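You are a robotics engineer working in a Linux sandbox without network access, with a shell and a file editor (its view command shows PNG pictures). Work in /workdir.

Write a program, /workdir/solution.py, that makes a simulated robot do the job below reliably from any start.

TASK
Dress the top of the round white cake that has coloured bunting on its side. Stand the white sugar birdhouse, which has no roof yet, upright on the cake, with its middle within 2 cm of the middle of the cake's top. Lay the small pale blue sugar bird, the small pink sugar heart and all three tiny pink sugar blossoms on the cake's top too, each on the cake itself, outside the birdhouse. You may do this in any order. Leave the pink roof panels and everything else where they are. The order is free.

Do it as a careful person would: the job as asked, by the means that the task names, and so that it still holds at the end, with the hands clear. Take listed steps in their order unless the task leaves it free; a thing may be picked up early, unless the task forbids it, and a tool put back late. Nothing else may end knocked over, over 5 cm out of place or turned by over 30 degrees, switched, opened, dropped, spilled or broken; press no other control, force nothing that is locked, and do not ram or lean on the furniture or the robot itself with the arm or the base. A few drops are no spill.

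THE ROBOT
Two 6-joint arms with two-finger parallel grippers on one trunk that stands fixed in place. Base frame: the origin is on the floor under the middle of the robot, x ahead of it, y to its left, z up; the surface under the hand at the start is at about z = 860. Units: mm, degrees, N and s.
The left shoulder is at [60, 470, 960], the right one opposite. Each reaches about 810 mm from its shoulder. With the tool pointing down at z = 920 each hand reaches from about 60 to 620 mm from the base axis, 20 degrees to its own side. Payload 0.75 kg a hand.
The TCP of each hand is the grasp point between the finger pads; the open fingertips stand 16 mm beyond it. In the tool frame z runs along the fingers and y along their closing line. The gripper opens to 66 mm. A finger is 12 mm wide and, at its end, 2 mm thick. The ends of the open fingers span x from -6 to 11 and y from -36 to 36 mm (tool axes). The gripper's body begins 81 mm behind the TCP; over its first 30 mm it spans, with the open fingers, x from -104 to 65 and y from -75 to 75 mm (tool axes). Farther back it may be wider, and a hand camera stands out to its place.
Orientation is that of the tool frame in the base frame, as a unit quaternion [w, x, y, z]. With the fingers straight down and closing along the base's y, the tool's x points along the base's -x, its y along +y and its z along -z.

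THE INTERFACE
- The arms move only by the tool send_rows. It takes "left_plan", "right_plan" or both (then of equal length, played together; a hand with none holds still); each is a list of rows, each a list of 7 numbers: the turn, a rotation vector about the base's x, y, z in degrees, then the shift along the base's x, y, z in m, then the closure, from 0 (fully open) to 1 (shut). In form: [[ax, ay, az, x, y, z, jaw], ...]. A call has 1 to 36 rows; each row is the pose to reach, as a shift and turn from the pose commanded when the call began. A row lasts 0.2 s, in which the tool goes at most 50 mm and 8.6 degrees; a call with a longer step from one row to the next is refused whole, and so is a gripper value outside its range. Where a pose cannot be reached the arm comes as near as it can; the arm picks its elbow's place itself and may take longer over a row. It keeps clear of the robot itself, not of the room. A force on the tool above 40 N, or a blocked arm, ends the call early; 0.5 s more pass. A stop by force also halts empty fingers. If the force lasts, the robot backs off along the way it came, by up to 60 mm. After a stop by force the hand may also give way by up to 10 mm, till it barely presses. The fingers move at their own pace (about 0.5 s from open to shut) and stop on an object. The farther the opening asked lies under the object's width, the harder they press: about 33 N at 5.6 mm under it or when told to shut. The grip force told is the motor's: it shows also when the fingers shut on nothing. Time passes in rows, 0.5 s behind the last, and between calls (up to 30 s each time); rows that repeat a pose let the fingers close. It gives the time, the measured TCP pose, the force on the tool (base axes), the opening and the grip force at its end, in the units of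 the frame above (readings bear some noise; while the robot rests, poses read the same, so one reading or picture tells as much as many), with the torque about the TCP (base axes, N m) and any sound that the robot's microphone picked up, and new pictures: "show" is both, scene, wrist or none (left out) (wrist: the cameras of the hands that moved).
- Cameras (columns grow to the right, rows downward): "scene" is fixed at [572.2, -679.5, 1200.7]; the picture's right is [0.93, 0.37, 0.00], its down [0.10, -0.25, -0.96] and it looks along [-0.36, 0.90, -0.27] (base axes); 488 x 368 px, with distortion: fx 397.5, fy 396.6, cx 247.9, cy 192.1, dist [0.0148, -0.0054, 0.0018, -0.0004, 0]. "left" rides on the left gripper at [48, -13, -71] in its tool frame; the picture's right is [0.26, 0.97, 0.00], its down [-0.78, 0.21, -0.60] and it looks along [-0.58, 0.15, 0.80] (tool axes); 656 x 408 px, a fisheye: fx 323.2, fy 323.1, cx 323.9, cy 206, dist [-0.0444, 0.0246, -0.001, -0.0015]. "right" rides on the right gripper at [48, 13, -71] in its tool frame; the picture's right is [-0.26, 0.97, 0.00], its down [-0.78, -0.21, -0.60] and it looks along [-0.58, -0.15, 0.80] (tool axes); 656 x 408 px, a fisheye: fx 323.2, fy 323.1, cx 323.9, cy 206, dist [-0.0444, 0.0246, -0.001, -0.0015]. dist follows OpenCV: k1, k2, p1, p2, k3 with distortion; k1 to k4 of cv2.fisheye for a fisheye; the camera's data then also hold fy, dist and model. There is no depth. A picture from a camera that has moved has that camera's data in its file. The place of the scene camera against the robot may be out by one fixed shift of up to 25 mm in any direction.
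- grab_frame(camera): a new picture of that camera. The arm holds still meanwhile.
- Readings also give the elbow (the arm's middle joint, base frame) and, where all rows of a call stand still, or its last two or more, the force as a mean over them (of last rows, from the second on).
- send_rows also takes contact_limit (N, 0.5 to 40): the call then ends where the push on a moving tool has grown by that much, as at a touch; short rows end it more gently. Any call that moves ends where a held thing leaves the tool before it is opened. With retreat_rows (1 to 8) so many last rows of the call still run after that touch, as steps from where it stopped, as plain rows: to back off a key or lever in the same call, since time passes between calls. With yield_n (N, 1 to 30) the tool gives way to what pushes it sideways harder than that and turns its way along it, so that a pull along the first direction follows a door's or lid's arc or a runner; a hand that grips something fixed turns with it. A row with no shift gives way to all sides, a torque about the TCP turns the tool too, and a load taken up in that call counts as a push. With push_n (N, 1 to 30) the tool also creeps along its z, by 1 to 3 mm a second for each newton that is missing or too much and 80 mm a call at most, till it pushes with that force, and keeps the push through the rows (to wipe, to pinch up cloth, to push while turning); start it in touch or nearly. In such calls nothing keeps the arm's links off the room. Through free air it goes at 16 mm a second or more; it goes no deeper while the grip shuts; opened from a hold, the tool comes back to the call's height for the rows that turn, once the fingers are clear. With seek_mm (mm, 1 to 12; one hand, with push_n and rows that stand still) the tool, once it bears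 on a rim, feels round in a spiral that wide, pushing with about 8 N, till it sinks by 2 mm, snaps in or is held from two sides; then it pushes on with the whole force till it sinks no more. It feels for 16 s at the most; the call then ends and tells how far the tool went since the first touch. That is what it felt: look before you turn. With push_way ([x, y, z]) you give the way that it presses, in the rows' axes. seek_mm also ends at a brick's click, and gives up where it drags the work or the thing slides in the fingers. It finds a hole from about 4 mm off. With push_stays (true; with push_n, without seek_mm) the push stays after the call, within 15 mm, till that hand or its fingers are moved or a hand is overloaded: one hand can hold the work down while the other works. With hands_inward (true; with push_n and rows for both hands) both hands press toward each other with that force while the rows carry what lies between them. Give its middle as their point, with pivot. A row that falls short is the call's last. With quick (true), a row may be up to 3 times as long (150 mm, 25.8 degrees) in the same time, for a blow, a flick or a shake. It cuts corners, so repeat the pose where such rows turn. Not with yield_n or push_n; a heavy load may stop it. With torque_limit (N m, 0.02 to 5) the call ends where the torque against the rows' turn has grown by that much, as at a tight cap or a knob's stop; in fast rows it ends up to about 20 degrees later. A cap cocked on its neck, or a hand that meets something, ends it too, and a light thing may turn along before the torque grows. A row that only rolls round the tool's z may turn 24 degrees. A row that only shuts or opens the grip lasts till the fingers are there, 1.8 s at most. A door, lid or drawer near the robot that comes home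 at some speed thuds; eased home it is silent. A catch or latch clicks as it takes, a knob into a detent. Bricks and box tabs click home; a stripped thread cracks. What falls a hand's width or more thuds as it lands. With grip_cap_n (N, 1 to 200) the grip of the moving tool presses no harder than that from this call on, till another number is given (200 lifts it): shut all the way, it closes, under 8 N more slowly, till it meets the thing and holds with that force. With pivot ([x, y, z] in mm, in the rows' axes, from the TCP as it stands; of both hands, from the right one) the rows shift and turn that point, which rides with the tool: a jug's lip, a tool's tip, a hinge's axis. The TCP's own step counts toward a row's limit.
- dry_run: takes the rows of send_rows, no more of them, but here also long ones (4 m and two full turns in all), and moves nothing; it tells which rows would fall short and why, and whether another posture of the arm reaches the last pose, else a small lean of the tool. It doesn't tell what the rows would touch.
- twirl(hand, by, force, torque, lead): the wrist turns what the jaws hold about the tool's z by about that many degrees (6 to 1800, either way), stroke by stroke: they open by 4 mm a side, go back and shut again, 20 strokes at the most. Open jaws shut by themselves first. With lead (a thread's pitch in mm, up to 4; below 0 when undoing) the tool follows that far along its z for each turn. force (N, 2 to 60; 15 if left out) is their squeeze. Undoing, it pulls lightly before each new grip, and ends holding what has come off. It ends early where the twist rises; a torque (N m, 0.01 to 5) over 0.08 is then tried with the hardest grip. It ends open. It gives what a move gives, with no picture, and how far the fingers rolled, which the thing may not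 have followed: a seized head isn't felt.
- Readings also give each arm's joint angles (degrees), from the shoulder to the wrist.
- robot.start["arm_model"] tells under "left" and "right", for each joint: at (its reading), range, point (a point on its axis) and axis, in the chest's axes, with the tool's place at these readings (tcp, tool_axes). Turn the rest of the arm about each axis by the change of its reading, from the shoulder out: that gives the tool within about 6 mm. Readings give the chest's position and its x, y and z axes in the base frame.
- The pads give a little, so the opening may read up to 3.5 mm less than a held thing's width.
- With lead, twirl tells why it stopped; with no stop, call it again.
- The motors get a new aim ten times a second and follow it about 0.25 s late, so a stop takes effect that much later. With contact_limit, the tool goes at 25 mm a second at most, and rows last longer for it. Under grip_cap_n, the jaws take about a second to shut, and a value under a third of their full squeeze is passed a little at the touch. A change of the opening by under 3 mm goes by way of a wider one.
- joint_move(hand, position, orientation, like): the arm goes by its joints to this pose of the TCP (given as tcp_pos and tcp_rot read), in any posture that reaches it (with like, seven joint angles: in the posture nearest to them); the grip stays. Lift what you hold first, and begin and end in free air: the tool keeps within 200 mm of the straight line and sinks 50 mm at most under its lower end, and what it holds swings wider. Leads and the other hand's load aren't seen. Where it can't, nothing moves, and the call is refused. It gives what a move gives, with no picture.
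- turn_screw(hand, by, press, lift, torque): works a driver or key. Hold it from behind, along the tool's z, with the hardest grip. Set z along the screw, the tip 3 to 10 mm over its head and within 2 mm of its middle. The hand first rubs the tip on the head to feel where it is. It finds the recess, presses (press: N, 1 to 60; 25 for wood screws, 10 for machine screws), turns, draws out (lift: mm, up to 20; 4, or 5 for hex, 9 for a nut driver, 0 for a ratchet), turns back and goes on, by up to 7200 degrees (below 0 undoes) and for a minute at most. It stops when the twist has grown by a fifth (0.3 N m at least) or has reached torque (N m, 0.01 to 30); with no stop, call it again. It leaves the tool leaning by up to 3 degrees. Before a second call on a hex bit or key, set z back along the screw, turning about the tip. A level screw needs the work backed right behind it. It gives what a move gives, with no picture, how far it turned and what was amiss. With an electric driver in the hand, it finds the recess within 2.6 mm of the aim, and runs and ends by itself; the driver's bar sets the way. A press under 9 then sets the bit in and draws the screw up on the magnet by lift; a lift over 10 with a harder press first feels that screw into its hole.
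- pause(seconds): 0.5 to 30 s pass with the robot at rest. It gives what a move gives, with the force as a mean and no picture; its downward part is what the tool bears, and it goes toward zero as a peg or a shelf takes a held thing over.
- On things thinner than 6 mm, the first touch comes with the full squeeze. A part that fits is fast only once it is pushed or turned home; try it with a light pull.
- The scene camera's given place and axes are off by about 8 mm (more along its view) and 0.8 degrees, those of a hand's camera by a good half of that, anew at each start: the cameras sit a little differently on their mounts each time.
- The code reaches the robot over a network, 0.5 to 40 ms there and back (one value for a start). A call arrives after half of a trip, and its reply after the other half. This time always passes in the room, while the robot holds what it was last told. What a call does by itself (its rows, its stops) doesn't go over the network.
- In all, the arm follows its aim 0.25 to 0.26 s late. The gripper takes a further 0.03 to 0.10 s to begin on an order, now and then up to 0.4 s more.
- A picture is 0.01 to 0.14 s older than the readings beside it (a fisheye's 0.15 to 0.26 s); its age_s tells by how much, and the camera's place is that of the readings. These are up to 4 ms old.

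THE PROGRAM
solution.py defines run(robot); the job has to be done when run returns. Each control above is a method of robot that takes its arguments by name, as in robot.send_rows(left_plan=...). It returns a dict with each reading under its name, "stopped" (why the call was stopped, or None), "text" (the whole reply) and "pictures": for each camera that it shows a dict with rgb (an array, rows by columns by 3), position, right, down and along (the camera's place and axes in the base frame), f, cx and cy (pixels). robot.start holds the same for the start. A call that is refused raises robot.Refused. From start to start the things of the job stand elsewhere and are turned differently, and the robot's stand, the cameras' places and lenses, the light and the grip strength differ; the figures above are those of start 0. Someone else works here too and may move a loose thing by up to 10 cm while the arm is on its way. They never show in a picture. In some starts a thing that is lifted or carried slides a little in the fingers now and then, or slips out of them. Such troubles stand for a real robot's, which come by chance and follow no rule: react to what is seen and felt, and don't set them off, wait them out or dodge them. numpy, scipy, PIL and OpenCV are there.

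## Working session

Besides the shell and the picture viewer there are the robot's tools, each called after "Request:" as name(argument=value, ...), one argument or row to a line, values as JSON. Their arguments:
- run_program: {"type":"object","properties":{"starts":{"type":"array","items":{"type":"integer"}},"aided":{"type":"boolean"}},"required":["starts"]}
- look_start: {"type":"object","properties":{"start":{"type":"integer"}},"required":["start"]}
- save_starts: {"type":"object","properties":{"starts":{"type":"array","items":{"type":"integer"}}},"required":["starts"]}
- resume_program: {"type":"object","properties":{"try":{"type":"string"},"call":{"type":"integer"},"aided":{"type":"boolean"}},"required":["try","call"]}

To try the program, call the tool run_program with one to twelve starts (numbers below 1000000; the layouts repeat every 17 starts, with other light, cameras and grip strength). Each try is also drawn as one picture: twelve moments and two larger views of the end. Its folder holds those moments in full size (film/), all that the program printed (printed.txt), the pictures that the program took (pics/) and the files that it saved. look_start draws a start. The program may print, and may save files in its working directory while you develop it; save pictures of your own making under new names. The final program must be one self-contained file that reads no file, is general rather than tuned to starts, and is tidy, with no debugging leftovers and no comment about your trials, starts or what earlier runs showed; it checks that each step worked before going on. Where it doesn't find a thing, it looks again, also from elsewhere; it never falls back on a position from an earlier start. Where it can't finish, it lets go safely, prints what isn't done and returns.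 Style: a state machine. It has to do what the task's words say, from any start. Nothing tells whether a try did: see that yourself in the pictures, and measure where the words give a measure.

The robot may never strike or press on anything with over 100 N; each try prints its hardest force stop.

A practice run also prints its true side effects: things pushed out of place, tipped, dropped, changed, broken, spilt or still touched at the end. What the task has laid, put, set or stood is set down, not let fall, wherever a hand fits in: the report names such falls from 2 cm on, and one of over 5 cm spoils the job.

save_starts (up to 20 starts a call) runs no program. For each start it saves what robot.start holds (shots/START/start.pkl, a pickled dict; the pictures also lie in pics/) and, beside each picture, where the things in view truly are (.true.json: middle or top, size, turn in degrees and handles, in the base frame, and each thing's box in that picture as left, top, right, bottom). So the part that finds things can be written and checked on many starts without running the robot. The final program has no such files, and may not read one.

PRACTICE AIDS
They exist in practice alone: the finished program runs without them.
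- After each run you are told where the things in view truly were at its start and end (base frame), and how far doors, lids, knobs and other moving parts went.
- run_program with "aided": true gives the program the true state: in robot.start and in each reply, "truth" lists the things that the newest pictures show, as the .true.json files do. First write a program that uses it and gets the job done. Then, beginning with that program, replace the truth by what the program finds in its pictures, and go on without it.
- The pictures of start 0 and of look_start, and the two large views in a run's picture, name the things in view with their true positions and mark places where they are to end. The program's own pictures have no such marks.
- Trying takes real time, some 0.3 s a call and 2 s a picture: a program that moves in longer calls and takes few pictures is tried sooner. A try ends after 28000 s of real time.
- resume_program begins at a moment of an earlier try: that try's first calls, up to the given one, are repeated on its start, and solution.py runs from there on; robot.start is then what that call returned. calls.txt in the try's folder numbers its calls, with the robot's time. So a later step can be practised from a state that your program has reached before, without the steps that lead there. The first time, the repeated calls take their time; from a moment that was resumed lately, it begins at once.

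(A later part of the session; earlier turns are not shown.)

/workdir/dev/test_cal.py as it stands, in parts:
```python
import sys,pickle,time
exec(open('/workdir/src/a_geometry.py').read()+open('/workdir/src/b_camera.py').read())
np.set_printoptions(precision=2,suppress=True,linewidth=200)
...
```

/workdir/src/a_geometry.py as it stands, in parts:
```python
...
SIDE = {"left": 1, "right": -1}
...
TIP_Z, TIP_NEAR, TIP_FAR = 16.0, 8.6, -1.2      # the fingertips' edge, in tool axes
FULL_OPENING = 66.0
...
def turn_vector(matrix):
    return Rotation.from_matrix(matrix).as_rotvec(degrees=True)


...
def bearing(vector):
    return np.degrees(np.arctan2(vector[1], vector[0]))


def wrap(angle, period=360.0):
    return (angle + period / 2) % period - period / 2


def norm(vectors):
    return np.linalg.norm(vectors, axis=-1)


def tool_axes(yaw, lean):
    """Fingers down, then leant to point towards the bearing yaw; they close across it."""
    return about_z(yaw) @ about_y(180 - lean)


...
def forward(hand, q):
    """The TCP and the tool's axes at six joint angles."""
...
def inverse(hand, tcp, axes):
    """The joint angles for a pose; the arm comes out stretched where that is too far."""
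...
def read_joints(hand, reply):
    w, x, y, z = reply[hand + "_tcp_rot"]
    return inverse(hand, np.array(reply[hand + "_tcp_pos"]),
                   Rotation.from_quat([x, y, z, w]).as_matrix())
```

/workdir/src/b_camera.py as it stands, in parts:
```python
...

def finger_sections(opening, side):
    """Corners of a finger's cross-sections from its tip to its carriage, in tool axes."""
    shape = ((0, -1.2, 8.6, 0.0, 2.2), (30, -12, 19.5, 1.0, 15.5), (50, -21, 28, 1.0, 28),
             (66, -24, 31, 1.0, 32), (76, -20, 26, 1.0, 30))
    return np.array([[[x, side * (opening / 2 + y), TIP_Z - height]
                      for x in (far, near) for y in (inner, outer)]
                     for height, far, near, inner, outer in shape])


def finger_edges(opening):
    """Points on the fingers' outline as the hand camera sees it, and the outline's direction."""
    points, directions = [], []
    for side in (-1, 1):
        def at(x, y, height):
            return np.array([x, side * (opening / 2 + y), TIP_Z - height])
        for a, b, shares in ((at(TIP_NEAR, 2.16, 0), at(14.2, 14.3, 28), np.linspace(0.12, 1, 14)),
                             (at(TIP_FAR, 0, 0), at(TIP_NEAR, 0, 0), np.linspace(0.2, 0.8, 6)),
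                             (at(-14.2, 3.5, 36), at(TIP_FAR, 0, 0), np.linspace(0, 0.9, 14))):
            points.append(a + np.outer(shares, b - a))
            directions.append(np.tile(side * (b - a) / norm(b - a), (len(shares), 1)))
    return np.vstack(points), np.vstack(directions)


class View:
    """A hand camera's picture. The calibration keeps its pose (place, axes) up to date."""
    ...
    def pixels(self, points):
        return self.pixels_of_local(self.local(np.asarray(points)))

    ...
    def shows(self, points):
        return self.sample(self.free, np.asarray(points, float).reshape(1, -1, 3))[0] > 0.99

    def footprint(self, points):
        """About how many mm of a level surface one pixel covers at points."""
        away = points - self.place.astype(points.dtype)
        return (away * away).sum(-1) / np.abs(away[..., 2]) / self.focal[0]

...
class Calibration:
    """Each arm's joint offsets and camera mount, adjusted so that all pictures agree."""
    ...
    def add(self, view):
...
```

View /tmp/004_start10.png

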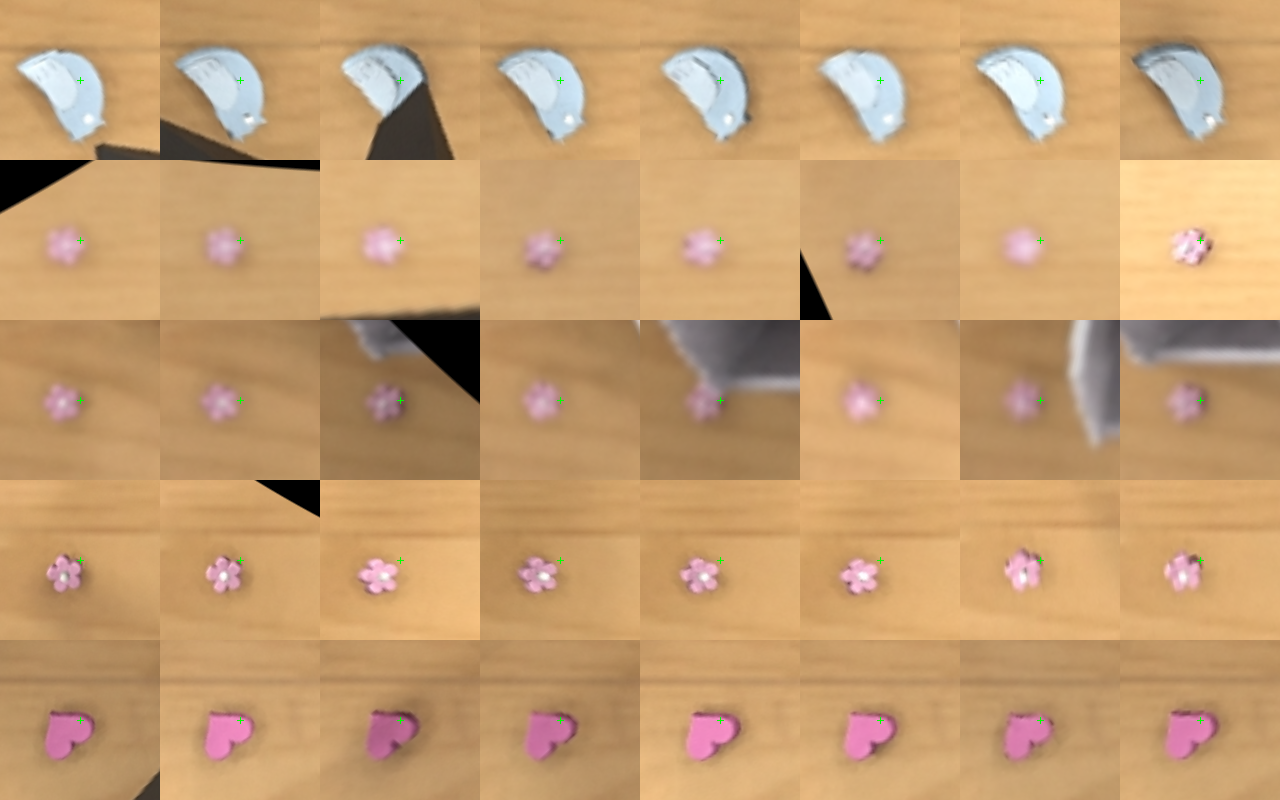

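View /tmp/a.png

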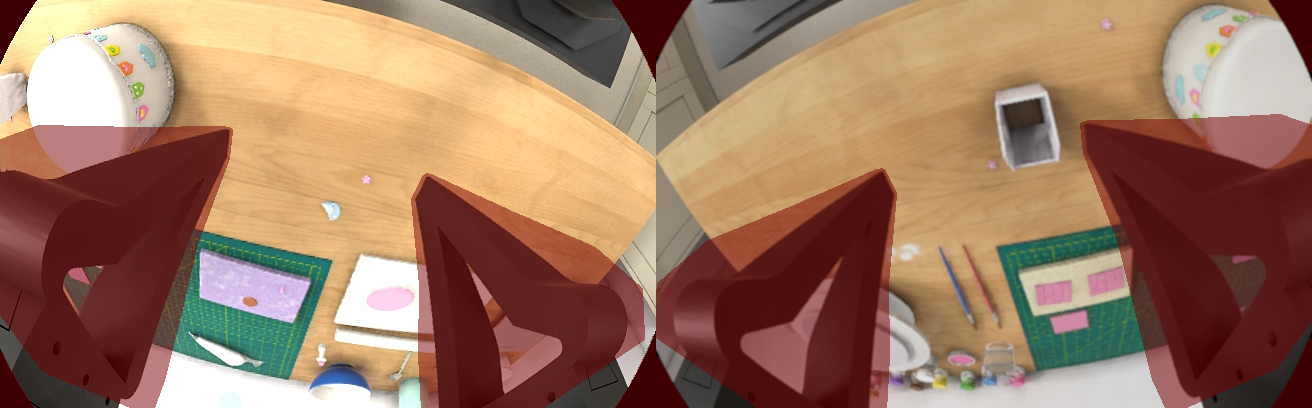

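```bash
cd /workdir; python3 - <<'E'
import re
s=open('src/b_camera.py').read()
a=s.index('def finger_sections');b=s.index('def finger_edges')
s=s[:a]+'''def finger_sections(opening, side):
    """Corners of a finger's cross-sections from its tip to the rail, in tool axes."""
    middle = (TIP_NEAR + TIP_FAR) / 2
    # height over the tip; then y and half the width, of the inner and of the outer face
    shape = ((0, 0, 5, 2.2, 5), (44, 4.3, 21, 21.3, 14), (54, 5.3, 25, 29, 22),
             (66, 6.5, 25, 31, 22), (72, 7, 18, 33, 18), (97, 7, 20, 33, 20))
    return np.array([[[middle + x * half, side * (opening / 2 + y), TIP_Z - row[0]]
                      for y, half in (row[1:3], row[3:]) for x in (-1, 1)] for row in shape])


'''+s[b:]
open('src/b_camera.py','w').write(s)
E
cat > /tmp/t.py <<'E'
import sys,pickle,time
exec(open('/workdir/src/a_geometry.py').read()+open('/workdir/src/b_camera.py').read())
np.set_printoptions(precision=2,suppress=True,linewidth=200)
run='004_start10'
L=pickle.load(open(f'runs/{run}/log.pkl','rb'))
V={h:[View(h,o) for t,o,c in L[1:] if t in('view','low') and c['h']==h] for h in SIDE}
key=V['left'][:13:3]+V['right'][:5]
C=Calibration(key)
for v in V['right'][5:]+V['left'][1:14:3]: C.add(v)
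pickle.dump(C.views,open('/tmp/views10.pkl','wb'))
c=np.array([357.,-238,905])
vs=sorted([v for v in C.views if v.shows([c+[0,0,40],c+[35,0,10],c-[35,0,40],c+[0,30,0],c-[0,30,0]]).all()],key=lambda v:v.footprint(c))[:8]
ims=[]
for v in vs:
    u=v.pixels(c).astype(int);im=np.pad(v.rgb,((70,70),(70,70),(0,0)))[u[1]:u[1]+140,u[0]:u[0]+140];im=cv2.resize(im,None,fx=3,fy=3,interpolation=cv2.INTER_CUBIC)
    for y in(-23,23):
        P=np.array([[-22,y,0],[-34,y,58],[0,y,89],[34,y,58],[22,y,0.]])+[c[0],c[1],860]
        for p in (v.pixels(P)-u+70.5)*3: cv2.circle(im,p.astype(int),2,(255,0,0),-1)
    ims.append(im)
top=np.vstack([np.hstack(ims[:4]),np.hstack(ims[4:])])
v=C.views[0];w=C.views[5]
bot=np.hstack([(u.rgb*(0.5+0.5*u.free[...,None])+60*(1-u.free[...,None])*[1,0,0]).astype(np.uint8) for u in (v,w)])
cv2.imwrite('/tmp/a.png',np.vstack([top,np.pad(bot,((0,0),(0,top.shape[1]-bot.shape[1]),(0,0)))])[...,::-1])
E
python3 /tmp/t.py
```

```text
(no output)
```

View /tmp/a.png

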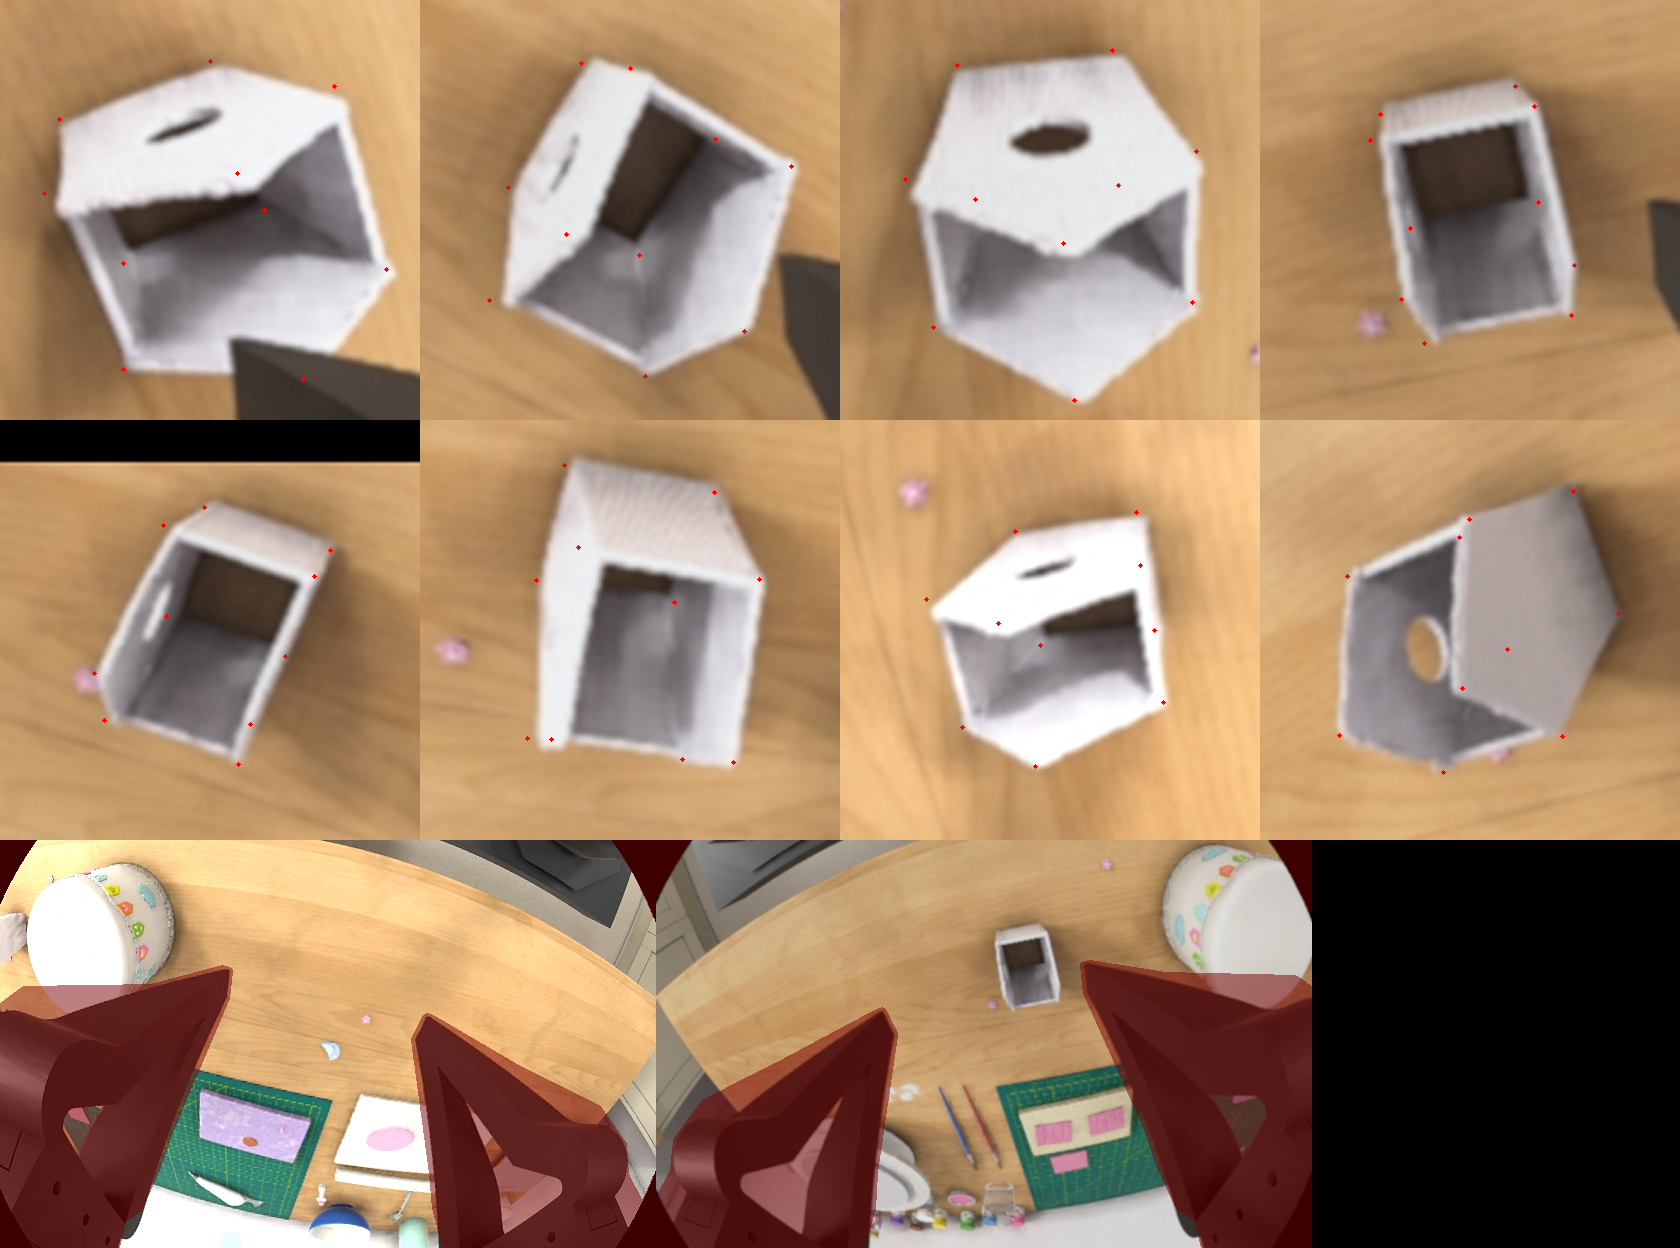

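```bash
cd /workdir; cat > src/e_arm.py <<'E'
# ------------------------------------------------------------------ moving an arm

class Interrupted(Exception):
    """A step didn't go as planned; the job lets go, looks again and plans anew."""


class Arm:
    """Moves one hand's pinch point through stances, making up for its soft joints."""

    FRICTION = np.array([0.2, 0.95, 0.38, 0.12, 0.18, 0.18])    # how far each joint trails
    SAG = np.array([0.0, 1.15, 0.3, 0.0, 0.1, 0.0])

    def __init__(self, robot, hand):
        self.robot, self.hand, self.reply = robot, hand, robot.start
        self.offsets = np.zeros(6)
        self.closure = 0.0
        self.stance = self.aim = None       # where the hand is wanted; the joints last commanded
        self.lead, self.trim = np.zeros(6), np.zeros(6)

    @property
    def opening(self):
        return self.reply[self.hand + "_width"]

    @property
    def upward_force(self):
        return self.reply[self.hand + "_wrist_force"][2]

    def pinch(self):
        """Where the pinch point truly is, and the tool's axes."""
        tcp, axes = forward(self.hand, read_joints(self.hand, self.reply) + self.offsets)
        return tcp + axes @ PINCH, axes

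    def joints_at(self, stance):
        return stance_joints(self.hand, stance) - self.offsets

    def jump(self, stance):
        """Go through free air to a stance, which also tells anew what the robot aims at."""
        self.stance = np.array(stance, float)
        self.lead, self.trim = np.zeros(6), np.zeros(6)
        self.aim = self.joints_at(self.stance) - self.SAG
        tcp, axes = forward(self.hand, self.aim)
        x, y, z, w = Rotation.from_matrix(axes).as_quat().tolist()
        self.reply = self.robot.joint_move(hand=self.hand, position=tcp.tolist(),
                                           orientation=[w, x, y, z])

    def send(self, aims, show=False, **options):
        for first in range(0, len(aims), 36):
            part = aims[first:first + 36]
            tcp, axes = forward(self.hand, self.aim)
            rows = [[*turn_vector(a @ axes.T).tolist(), *((p - tcp) / 1000).tolist(), self.closure]
                    for p, a in (forward(self.hand, aim) for aim in part)]
            shown = "wrist" if show and first + 36 >= len(aims) else "none"
            self.reply = self.robot.send_rows(**{self.hand + "_plan": rows}, show=shown, **options)
            self.aim = part[-1]
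            if self.reply["stopped"] or "out of reach" in self.reply["text"]:
                self.take_measured_stance()
                raise Interrupted(self.reply["stopped"] or "a pose was out of reach")

    def take_measured_stance(self):
        point, axes = self.pinch()
        yaw = self.stance[3] + wrap(bearing(axes[:, 1]) - 90 - self.stance[3])
        self.stance = np.r_[point, yaw, self.stance[4]]
        self.aim = read_joints(self.hand, self.reply)
        self.lead, self.trim = np.zeros(6), self.aim - self.joints_at(self.stance) + self.SAG

    def go(self, *stances, speed=24.0, show=False):
        """Pass through stances, at speed mm a row at most, gently at the start and end of each leg."""
        aims, before = [], self.joints_at(self.stance)
        for goal in stances:
            leg = np.array(goal, float) - self.stance
            rows = max(1, int(np.ceil(1.3 * max(norm(leg[:3]) / speed, norm(leg[3:]) / 5.5))))
            for share in np.linspace(0, 1, rows + 1)[1:]:
                share = 0.5 * share + 0.5 * share * share * (3 - 2 * share)
                joints = self.joints_at(self.stance + share * leg)
                self.lead = np.clip(self.lead + 3 * (joints - before), -self.FRICTION, self.FRICTION)
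                aims.append(joints + self.lead - self.SAG + self.trim)
                before = joints
            self.stance = self.stance + leg
        self.send(aims + aims[-1:] * (2 if show else 0), show)

    def shifted(self, z):
        return np.r_[self.stance[:2], z, self.stance[3:]]

    def correct(self):
        """Learn from how far the joints have stayed off the wanted stance."""
        miss = self.joints_at(self.stance) - read_joints(self.hand, self.reply)
        self.trim = np.clip(self.trim + 0.6 * miss, -2.5, 2.5)

    def grip(self, opening, force=None, show=False):
        self.closure = float(np.clip(1 - opening / FULL_OPENING, 0, 1))
        options = {} if force is None else {"grip_cap_n": force}
        self.send([self.aim] * (3 if force is None else 7), show, **options)


E
cat >> src/a_geometry.py <<'E'
# A stance is the pinch point's x, y and z with the tool's yaw and lean (see tool_axes).
PINCH = np.array([5.0, 0.0, TIP_Z])


def stance_pose(stance):
    axes = tool_axes(stance[3], stance[4])
    return stance[:3] - axes @ PINCH, axes


def stance_joints(hand, stance):
    return inverse(hand, *stance_pose(np.asarray(stance, float)))


E
cat > dev/rec.py <<'E'


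import pickle as _pk
class _Rec:
    def __init__(s, r): s._r = r; s.start = r.start; s.Refused = r.Refused; s.log = [('start', {}, r.start)]
    def __getattr__(s, n):
        def f(**k):
            o = getattr(s._r, n)(**k); s.log.append((n, k, o)); return o
        return f
_run = run
def run(robot):
    np.set_printoptions(precision=2, suppress=True, linewidth=200)
    r = _Rec(robot)
    try: _run(r)
    finally: _pk.dump(r.log, open('log.pkl', 'wb'))
E
cat > /tmp/survey.py <<'E'
PARK=(200,430,1100,0,0)
SURVEY=[(280,290,1080,10,0),(400,320,1030,-70,10),(440,170,1030,-120,0),(330,90,1050,40,0),(260,130,1050,-30,12)]
def mirror(hand,s): return np.array(s,float)*[1,SIDE[hand],1,SIDE[hand],1]
def run(robot):
    arms={h:Arm(robot,h) for h in SIDE}
    for h in SIDE: arms[h].jump(mirror(h,PARK))
    for h in SIDE:
        for s in SURVEY:
            arms[h].go(mirror(h,s),show=True)
        arms[h].go(mirror(h,PARK))
E
cat src/a_geometry.py src/e_arm.py /tmp/survey.py > /tmp/t.py; cat >> /tmp/t.py <<'E'
np.set_printoptions(precision=1,suppress=True)
for s in [PARK]+SURVEY: print(stance_joints('left',mirror('left',s)),stance_joints('right',mirror('right',s)))
print(tool_axes(0,20))
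E
python3 /tmp/t.py; cat src/a_geometry.py src/e_arm.py /tmp/survey.py dev/rec.py > solution.py
```

```text
[-15.4 -38.1 112.1   0.  106.  -15.4] [ 15.4 -38.1 112.1  -0.  106.   15.4]
[-38.5 -13.4  97.6   0.   95.7 -48.5] [ 38.5 -13.4  97.6  -0.   95.7  48.5]
[-20.   -1.8  95.3  -7.8  80.1  51. ] [ 20.   -1.8  95.3   7.8  80.1 -51. ]
[-38.9  26.7  54.8  -0.   98.6  81.1] [ 38.9  26.7  54.8   0.   98.6 -81.1]
[-54.   22.5  57.6   0.   99.9 -94. ] [54.  22.5 57.6 -0.  99.9 94. ]
[-62.7   0.   89.5   6.5  80.3 -33.2] [62.7  0.  89.5 -6.5 80.3 33.2]
[[-0.9  0.   0.3]
 [ 0.   1.   0. ]
 [-0.3  0.  -0.9]]
```

Request:
run_program(
  starts=[0,2,3,5,6,7,9,13,14,15],
)

```text
start 0: the program ran to its end; ended at 61 s after 16 calls; force stops 0; side effects: none; picture: runs/006_start0/film.png
truly, at the start (base frame, mm): sugar bird middle [503.0, 207.0, 862.0], turned 102.0 degrees; display cake top top [340.0, 0.0, 960.0], turned -90.0 degrees; sugar blossom middle [454.0, -238.0, 862.0], turned 72.0 degrees; sugar blossom middle [373.0, -131.0, 862.0], turned 65.0 degrees; sugar blossom middle [403.0, 236.0, 862.0], turned 31.0 degrees; sugar heart middle [427.0, 162.0, 861.0], turned -27.0 degrees; sugar birdhouse middle [329.0, -240.0, 905.0], turned 0.0 degrees; display cake middle [340.0, 0.0, 910.0], turned -90.0 degrees; kitchen scale tare button middle [524.0, 680.0, 879.0], slid to -0.0 (shut 0.0, open 2.0); dried paste offcut middle [541.0, 624.0, 862.0], turned -55.0 degrees; gum paste ball middle [600.0, 530.0, 884.0]; kitchen scale middle [610.0, 735.0, 869.0], turned -90.0 degrees
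truly, at the end (base frame, mm): sugar bird middle [503.0, 207.0, 862.0], turned 102.0 degrees; display cake top top [340.0, 0.0, 960.0], turned -90.0 degrees; sugar blossom middle [454.0, -238.0, 862.0], turned 72.0 degrees; sugar blossom middle [373.0, -131.0, 862.0], turned 65.0 degrees; sugar blossom middle [403.0, 236.0, 862.0], turned 31.0 degrees; sugar heart middle [427.0, 162.0, 861.0], turned -27.0 degrees; sugar birdhouse middle [329.0, -240.0, 905.0], turned 0.0 degrees
truly, parts that move: kitchen scale tare button slides from 0 (shut) to 2 (open) mm: -0 at the start, -0 to -0 on the way, -0 at the end; plunger button slides from 0 (shut) to 5 (open) mm: -0 at the start, -0 to -0 on the way, -0 at the end; turntable plate turns from 0 (shut) to 360 (open) degrees: -0 at the start, -0 to -0 on the way, -0 at the end

start 2: the program ran to its end; ended at 61 s after 16 calls; force stops 0; side effects: none; picture: runs/006_start2/film.png
truly, at the start (base frame, mm): sugar bird middle [492.0, 254.0, 862.0], turned 4.0 degrees; display cake top top [340.0, 0.0, 960.0], turned -90.0 degrees; sugar blossom middle [428.0, -231.0, 862.0], turned -125.0 degrees; sugar blossom middle [255.0, -219.0, 862.0], turned 166.0 degrees; sugar blossom middle [345.0, 295.0, 862.0], turned 173.0 degrees; sugar heart middle [258.0, 172.0, 861.0], turned 99.0 degrees; sugar birdhouse middle [477.0, -70.0, 905.0], turned 0.0 degrees; display cake middle [340.0, 0.0, 910.0], turned -90.0 degrees; sugar perch middle [602.0, 245.0, 880.0], turned -90.0 degrees
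truly, at the end (base frame, mm): sugar bird middle [492.0, 254.0, 862.0], turned 4.0 degrees; display cake top top [340.0, 0.0, 960.0], turned -90.0 degrees; sugar blossom middle [255.0, -219.0, 862.0], turned 166.0 degrees; sugar blossom middle [345.0, 295.0, 862.0], turned 173.0 degrees; sugar heart middle [258.0, 172.0, 861.0], turned 99.0 degrees; sugar birdhouse middle [477.0, -70.0, 905.0], turned 0.0 degrees
truly, parts that move: plunger button slides from 0 (shut) to 5 (open) mm: -0 at the start, -0 to -0 on the way, -0 at the end; turntable plate turns from 0 (shut) to 360 (open) degrees: -0 at the start, -0 to -0 on the way, -0 at the end

start 3: the program ran to its end; ended at 61 s after 16 calls; force stops 0; side effects: none; picture: runs/006_start3/film.png
truly, at the start (base frame, mm): sugar bird middle [465.0, 319.0, 862.0], turned 65.0 degrees; display cake top top [340.0, 50.0, 960.0], turned -90.0 degrees; sugar blossom middle [386.0, -229.0, 862.0], turned 106.0 degrees; sugar blossom middle [462.0, -161.0, 862.0], turned -64.0 degrees; sugar blossom middle [457.0, 284.0, 862.0], turned 14.0 degrees; sugar heart middle [346.0, 281.0, 861.0], turned -48.0 degrees; sugar birdhouse middle [374.0, -83.0, 905.0], turned 0.0 degrees; display cake middle [340.0, 50.0, 910.0], turned -90.0 degrees; drying pad middle [635.0, 245.0, 869.0], turned -94.0 degrees; sugar roof panel middle [642.0, -103.0, 877.0], turned -84.0 degrees
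truly, at the end (base frame, mm): sugar bird middle [465.0, 319.0, 862.0], turned 65.0 degrees; display cake top top [340.0, 50.0, 960.0], turned -90.0 degrees; sugar blossom middle [457.0, 284.0, 862.0], turned 14.0 degrees; sugar heart middle [346.0, 281.0, 861.0], turned -48.0 degrees; sugar birdhouse middle [374.0, -83.0, 905.0], turned 0.0 degrees
truly, parts that move: plunger button slides from 0 (shut) to 5 (open) mm: -0 at the start, -0 to -0 on the way, -0 at the end; turntable plate turns from 0 (shut) to 360 (open) degrees: -0 at the start, -0 to -0 on the way, -0 at the end

start 5: the program ran to its end; ended at 61 s after 16 calls; force stops 0; side effects: none; picture: runs/006_start5/film.png
truly, at the start (base frame, mm): sugar bird middle [441.0, 184.0, 862.0], turned 24.0 degrees; display cake top top [340.0, 0.0, 960.0], turned -90.0 degrees; sugar blossom middle [372.0, -265.0, 862.0], turned -46.0 degrees; sugar blossom middle [364.0, -200.0, 862.0], turned -43.0 degrees; sugar heart middle [384.0, 134.0, 861.0], turned -142.0 degrees; sugar birdhouse middle [401.0, -160.0, 905.0], turned 0.0 degrees; display cake middle [340.0, 0.0, 910.0], turned -90.0 degrees
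truly, at the end (base frame, mm): sugar bird middle [441.0, 184.0, 862.0], turned 24.0 degrees; display cake top top [340.0, 0.0, 960.0], turned -90.0 degrees; sugar blossom middle [372.0, -265.0, 862.0], turned -46.0 degrees; sugar blossom middle [364.0, -200.0, 862.0], turned -43.0 degrees; sugar heart middle [384.0, 134.0, 861.0], turned -142.0 degrees; sugar birdhouse middle [401.0, -160.0, 905.0], turned 0.0 degrees
truly, parts that move: plunger button slides from 0 (shut) to 5 (open) mm: -0 at the start, -0 to -0 on the way, -0 at the end; turntable plate turns from 0 (shut) to 360 (open) degrees: -0 at the start, -0 to -0 on the way, -0 at the end

start 6: the program ran to its end; ended at 61 s after 16 calls; force stops 0; side effects: none; picture: runs/006_start6/film.png
truly, at the start (base frame, mm): sugar bird middle [475.0, 78.0, 862.0], turned -77.0 degrees; display cake top top [340.0, 0.0, 960.0], turned -90.0 degrees; sugar blossom middle [381.0, -176.0, 862.0], turned 124.0 degrees; sugar blossom middle [370.0, -233.0, 862.0], turned -135.0 degrees; sugar heart middle [262.0, 127.0, 861.0], turned -52.0 degrees; sugar birdhouse middle [435.0, -152.0, 905.0], turned 0.0 degrees; display cake middle [340.0, 0.0, 910.0], turned -90.0 degrees
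truly, at the end (base frame, mm): sugar bird middle [475.0, 78.0, 862.0], turned -77.0 degrees; display cake top top [340.0, 0.0, 960.0], turned -90.0 degrees; sugar blossom middle [381.0, -176.0, 862.0], turned 124.0 degrees; sugar blossom middle [370.0, -233.0, 862.0], turned -135.0 degrees; sugar blossom middle [447.0, 230.0, 862.0], turned -23.0 degrees; sugar heart middle [262.0, 127.0, 861.0], turned -52.0 degrees; sugar birdhouse middle [435.0, -152.0, 905.0], turned 0.0 degrees
truly, parts that move: plunger button slides from 0 (shut) to 5 (open) mm: -0 at the start, -0 to -0 on the way, -0 at the end; turntable plate turns from 0 (shut) to 360 (open) degrees: -0 at the start, -0 to -0 on the way, -0 at the end

start 7: the program ran to its end; ended at 61 s after 16 calls; force stops 0; side effects: none; picture: runs/006_start7/film.png
truly, at the start (base frame, mm): sugar bird middle [423.0, 130.0, 862.0], turned -25.0 degrees; display cake top top [340.0, 0.0, 960.0], turned -90.0 degrees; sugar blossom middle [243.0, -71.0, 862.0], turned -93.0 degrees; sugar blossom middle [480.0, 241.0, 862.0], turned -19.0 degrees; sugar heart middle [259.0, 153.0, 861.0], turned -173.0 degrees; sugar birdhouse middle [459.0, -151.0, 905.0], turned 0.0 degrees; display cake middle [340.0, 0.0, 910.0], turned -90.0 degrees; sugar perch middle [602.0, 245.0, 880.0], turned -90.0 degrees; drying pad middle [635.0, 195.0, 869.0], turned -94.0 degrees; sugar disc middle [660.0, 197.0, 876.0], turned -90.0 degrees
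truly, at the end (base frame, mm): sugar bird middle [423.0, 130.0, 862.0], turned -25.0 degrees; display cake top top [340.0, 0.0, 960.0], turned -90.0 degrees; sugar blossom middle [243.0, -71.0, 862.0], turned -93.0 degrees; sugar blossom middle [480.0, 241.0, 862.0], turned -19.0 degrees; sugar heart middle [259.0, 153.0, 861.0], turned -173.0 degrees; sugar birdhouse middle [459.0, -151.0, 905.0], turned 0.0 degrees
truly, parts that move: plunger button slides from 0 (shut) to 5 (open) mm: -0 at the start, -0 to -0 on the way, -0 at the end; turntable plate turns from 0 (shut) to 360 (open) degrees: -0 at the start, -0 to -0 on the way, -0 at the end

start 9: the program ran to its end; ended at 61 s after 16 calls; force stops 0; side effects: none; picture: runs/006_start9/film.png
truly, at the start (base frame, mm): sugar bird middle [438.0, 194.0, 862.0], turned 88.0 degrees; display cake top top [390.0, 0.0, 960.0], turned -90.0 degrees; sugar blossom middle [402.0, -278.0, 862.0], turned -72.0 degrees; sugar blossom middle [505.0, 139.0, 862.0], turned -20.0 degrees; sugar heart middle [376.0, 179.0, 861.0], turned -33.0 degrees; sugar birdhouse middle [547.0, -99.0, 905.0], turned 0.0 degrees; display cake middle [390.0, 0.0, 910.0], turned -90.0 degrees
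truly, at the end (base frame, mm): sugar bird middle [438.0, 194.0, 862.0], turned 88.0 degrees; display cake top top [390.0, 0.0, 960.0], turned -90.0 degrees; sugar blossom middle [505.0, 139.0, 862.0], turned -20.0 degrees; sugar heart middle [376.0, 179.0, 861.0], turned -33.0 degrees; sugar birdhouse middle [547.0, -99.0, 905.0], turned 0.0 degrees
truly, parts that move: turntable plate turns from 0 (shut) to 360 (open) degrees: -0 at the start, -0 to -0 on the way, -0 at the end

start 13: the program ran to its end; ended at 61 s after 16 calls; force stops 0; side effects: none; picture: runs/006_start13/film.png
truly, at the start (base frame, mm): sugar bird middle [510.0, 203.0, 862.0], turned 162.0 degrees; display cake top top [340.0, 0.0, 960.0], turned -90.0 degrees; sugar blossom middle [471.0, -271.0, 862.0], turned -32.0 degrees; sugar blossom middle [428.0, 307.0, 862.0], turned -81.0 degrees; sugar heart middle [434.0, 107.0, 861.0], turned -122.0 degrees; sugar birdhouse middle [481.0, -163.0, 905.0], turned 0.0 degrees; display cake middle [340.0, 0.0, 910.0], turned -90.0 degrees; sugar roof panel middle [642.0, -153.0, 877.0], turned -84.0 degrees
truly, at the end (base frame, mm): sugar bird middle [510.0, 203.0, 862.0], turned 162.0 degrees; display cake top top [340.0, 0.0, 960.0], turned -90.0 degrees; sugar blossom middle [471.0, -271.0, 862.0], turned -32.0 degrees; sugar blossom middle [428.0, 307.0, 862.0], turned -81.0 degrees; sugar heart middle [434.0, 107.0, 861.0], turned -122.0 degrees; sugar birdhouse middle [481.0, -163.0, 905.0], turned 0.0 degrees
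truly, parts that move: plunger button slides from 0 (shut) to 5 (open) mm: -0 at the start, -0 to -0 on the way, -0 at the end; turntable plate turns from 0 (shut) to 360 (open) degrees: -0 at the start, -0 to -0 on the way, -0 at the end

start 14: the program ran to its end; ended at 61 s after 16 calls; force stops 0; side effects: none; picture: runs/006_start14/film.png
truly, at the start (base frame, mm): sugar bird middle [507.0, 89.0, 862.0], turned -56.0 degrees; display cake top top [340.0, 0.0, 960.0], turned -90.0 degrees; sugar blossom middle [290.0, 287.0, 862.0], turned -159.0 degrees; sugar heart middle [518.0, 207.0, 861.0], turned 90.0 degrees; sugar birdhouse middle [475.0, -194.0, 905.0], turned 0.0 degrees; display cake middle [340.0, 0.0, 910.0], turned -90.0 degrees; kitchen scale tare button middle [524.0, 680.0, 879.0], slid to -0.0 (shut 0.0, open 2.0); dried paste offcut middle [541.0, 624.0, 862.0], turned -55.0 degrees; gum paste ball middle [600.0, 530.0, 884.0]; kitchen scale middle [610.0, 735.0, 869.0], turned -90.0 degrees
truly, at the end (base frame, mm): sugar bird middle [507.0, 89.0, 862.0], turned -56.0 degrees; display cake top top [340.0, 0.0, 960.0], turned -90.0 degrees; sugar blossom middle [290.0, 287.0, 862.0], turned -159.0 degrees; sugar heart middle [518.0, 207.0, 861.0], turned 90.0 degrees; sugar birdhouse middle [475.0, -194.0, 905.0], turned 0.0 degrees
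truly, parts that move: kitchen scale tare button slides from 0 (shut) to 2 (open) mm: -0 at the start, -0 to -0 on the way, -0 at the end; plunger button slides from 0 (shut) to 5 (open) mm: -0 at the start, -0 to -0 on the way, -0 at the end; turntable plate turns from 0 (shut) to 360 (open) degrees: -0 at the start, -0 to -0 on the way, -0 at the end

start 15: the program ran to its end; ended at 61 s after 16 calls; force stops 0; side effects: none; picture: runs/006_start15/film.png
truly, at the start (base frame, mm): sugar bird middle [371.0, 112.0, 862.0], turned 34.0 degrees; display cake top top [340.0, 0.0, 960.0], turned -90.0 degrees; sugar blossom middle [339.0, -292.0, 862.0], turned -123.0 degrees; sugar blossom middle [400.0, -252.0, 862.0], turned -149.0 degrees; sugar blossom middle [477.0, 128.0, 862.0], turned -152.0 degrees; sugar heart middle [403.0, 150.0, 861.0], turned 62.0 degrees; sugar birdhouse middle [451.0, -305.0, 905.0], turned 0.0 degrees; display cake middle [340.0, 0.0, 910.0], turned -90.0 degrees
truly, at the end (base frame, mm): sugar bird middle [371.0, 112.0, 862.0], turned 34.0 degrees; display cake top top [340.0, 0.0, 960.0], turned -90.0 degrees; sugar blossom middle [339.0, -292.0, 862.0], turned -123.0 degrees; sugar blossom middle [477.0, 128.0, 862.0], turned -152.0 degrees; sugar heart middle [403.0, 150.0, 861.0], turned 62.0 degrees; sugar birdhouse middle [451.0, -305.0, 905.0], turned 0.0 degrees
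truly, parts that move: plunger button slides from 0 (shut) to 5 (open) mm: -0 at the start, -0 to -0 on the way, -0 at the end; turntable plate turns from 0 (shut) to 360 (open) degrees: -0 at the start, -0 to -0 on the way, -0 at the end
```

```bash
cd /workdir; ls; ls src dev runs; cat src/a_geometry.py
```

```text
dev
pics
runs
shots
solution.py
src
start0
dev:
ba.py
fing.py
fitkin.py
geo.py
kin.py
lab.py
lab_head.py
rec.py
test_cal.py

runs:
002_start1
003_start1
004_start1
004_start10
005_start1
006_start0
006_start13
006_start14
006_start15
006_start2
006_start3
006_start5
006_start6
006_start7
006_start9

src:
a_geometry.py
b_camera.py
e_arm.py
"""Dress the cake: lay five sugar decorations on it and stand the birdhouse in their middle.

The arms' readings are off by some degrees, so the program first calibrates itself: each hand
camera against its own fingers, and the joints against the grain of the table. Every thing is
found in the hand cameras' pictures, looked at again before it is taken, set down by touch and
looked for on the cake afterwards. Lengths are in mm, angles in degrees, all in the base frame.
"""
import itertools
from dataclasses import dataclass

import cv2
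import numpy as np
from scipy.ndimage import map_coordinates
from scipy.optimize import least_squares, minimize
from scipy.spatial.transform import Rotation

SIDE = {"left": 1, "right": -1}
UP = np.array([0.0, 0.0, 1.0])
TABLE = 860.0
MAT_THICKNESS = 3.0


# ------------------------------------------------------------------ geometry and kinematics

UPPER_ARM = np.array([60.0, 0.0, 300.0])
FOREARM = 300.0
HAND = 199.8
TIP_Z, TIP_NEAR, TIP_FAR = 16.0, 8.6, -1.2      # the fingertips' edge, in tool axes
FULL_OPENING = 66.0


def turn(vector):
    return Rotation.from_rotvec(vector, degrees=True).as_matrix()


def turn_vector(matrix):
    return Rotation.from_matrix(matrix).as_rotvec(degrees=True)


def about_y(angle):
    c, s = np.cos(np.radians(angle)), np.sin(np.radians(angle))
    return np.array([[c, 0, s], [0, 1, 0], [-s, 0, c]])


def about_z(angle):
    c, s = np.cos(np.radians(angle)), np.sin(np.radians(angle))
    return np.array([[c, -s, 0], [s, c, 0], [0, 0, 1]])


def heading(angle):
    return about_z(angle)[:2, 0]


def bearing(vector):
    return np.degrees(np.arctan2(vector[1], vector[0]))


def wrap(angle, period=360.0):
    return (angle + period / 2) % period - period / 2


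def norm(vectors):
    return np.linalg.norm(vectors, axis=-1)


def tool_axes(yaw, lean):
    """Fingers down, then leant to point towards the bearing yaw; they close across it."""
    return about_z(yaw) @ about_y(180 - lean)


def shoulder(hand):
    return np.array([60.0, 470.0 * SIDE[hand], 960.0])


def forward(hand, q):
    """The TCP and the tool's axes at six joint angles."""
    axes = about_z(q[0]) @ about_y(q[1])
    point = shoulder(hand) + axes @ UPPER_ARM
    axes = axes @ about_y(q[2])
    point = point + axes[:, 2] * FOREARM
    axes = axes @ about_z(q[3]) @ about_y(q[4]) @ about_z(q[5])
    return point + axes[:, 2] * HAND, axes


def inverse(hand, tcp, axes):
    """The joint angles for a pose; the arm comes out stretched where that is too far."""
    wrist = tcp - axes[:, 2] * HAND - shoulder(hand)
    upper, span = norm(UPPER_ARM), norm(wrist)
    crook = np.degrees(np.arctan2(UPPER_ARM[0], UPPER_ARM[2]))
    bend, rise = np.degrees(np.arccos(np.clip(
        [(span ** 2 - upper ** 2 - FOREARM ** 2) / (2 * upper * FOREARM),
         (span ** 2 + upper ** 2 - FOREARM ** 2) / (2 * upper * span)], -1, 1)))
    swing = bearing(wrist)
    lift = np.degrees(np.arctan2(norm(wrist[:2]), wrist[2])) - rise - crook
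    m = (about_z(swing) @ about_y(lift + bend + crook)).T @ axes
    wrist_angles = np.degrees([np.arctan2(m[1, 2], m[0, 2]), np.arccos(np.clip(m[2, 2], -1, 1)),
                               np.arctan2(m[2, 1], -m[2, 0])])
    return np.array([swing, lift, bend + crook, *wrist_angles])


def comfortable(q):
    """Whether joint angles keep well away from the stretched arm and from every limit."""
    return 40 < q[2] < 160 and abs(q[3]) < 70 and 20 < q[4] < 118 and abs(q[5]) < 155


def read_joints(hand, reply):
    w, x, y, z = reply[hand + "_tcp_rot"]
    return inverse(hand, np.array(reply[hand + "_tcp_pos"]),
                   Rotation.from_quat([x, y, z, w]).as_matrix())


# A stance is the pinch point's x, y and z with the tool's yaw and lean (see tool_axes).
PINCH = np.array([5.0, 0.0, TIP_Z])


def stance_pose(stance):
    axes = tool_axes(stance[3], stance[4])
    return stance[:3] - axes @ PINCH, axes


def stance_joints(hand, stance):
    return inverse(hand, *stance_pose(np.asarray(stance, float)))
```

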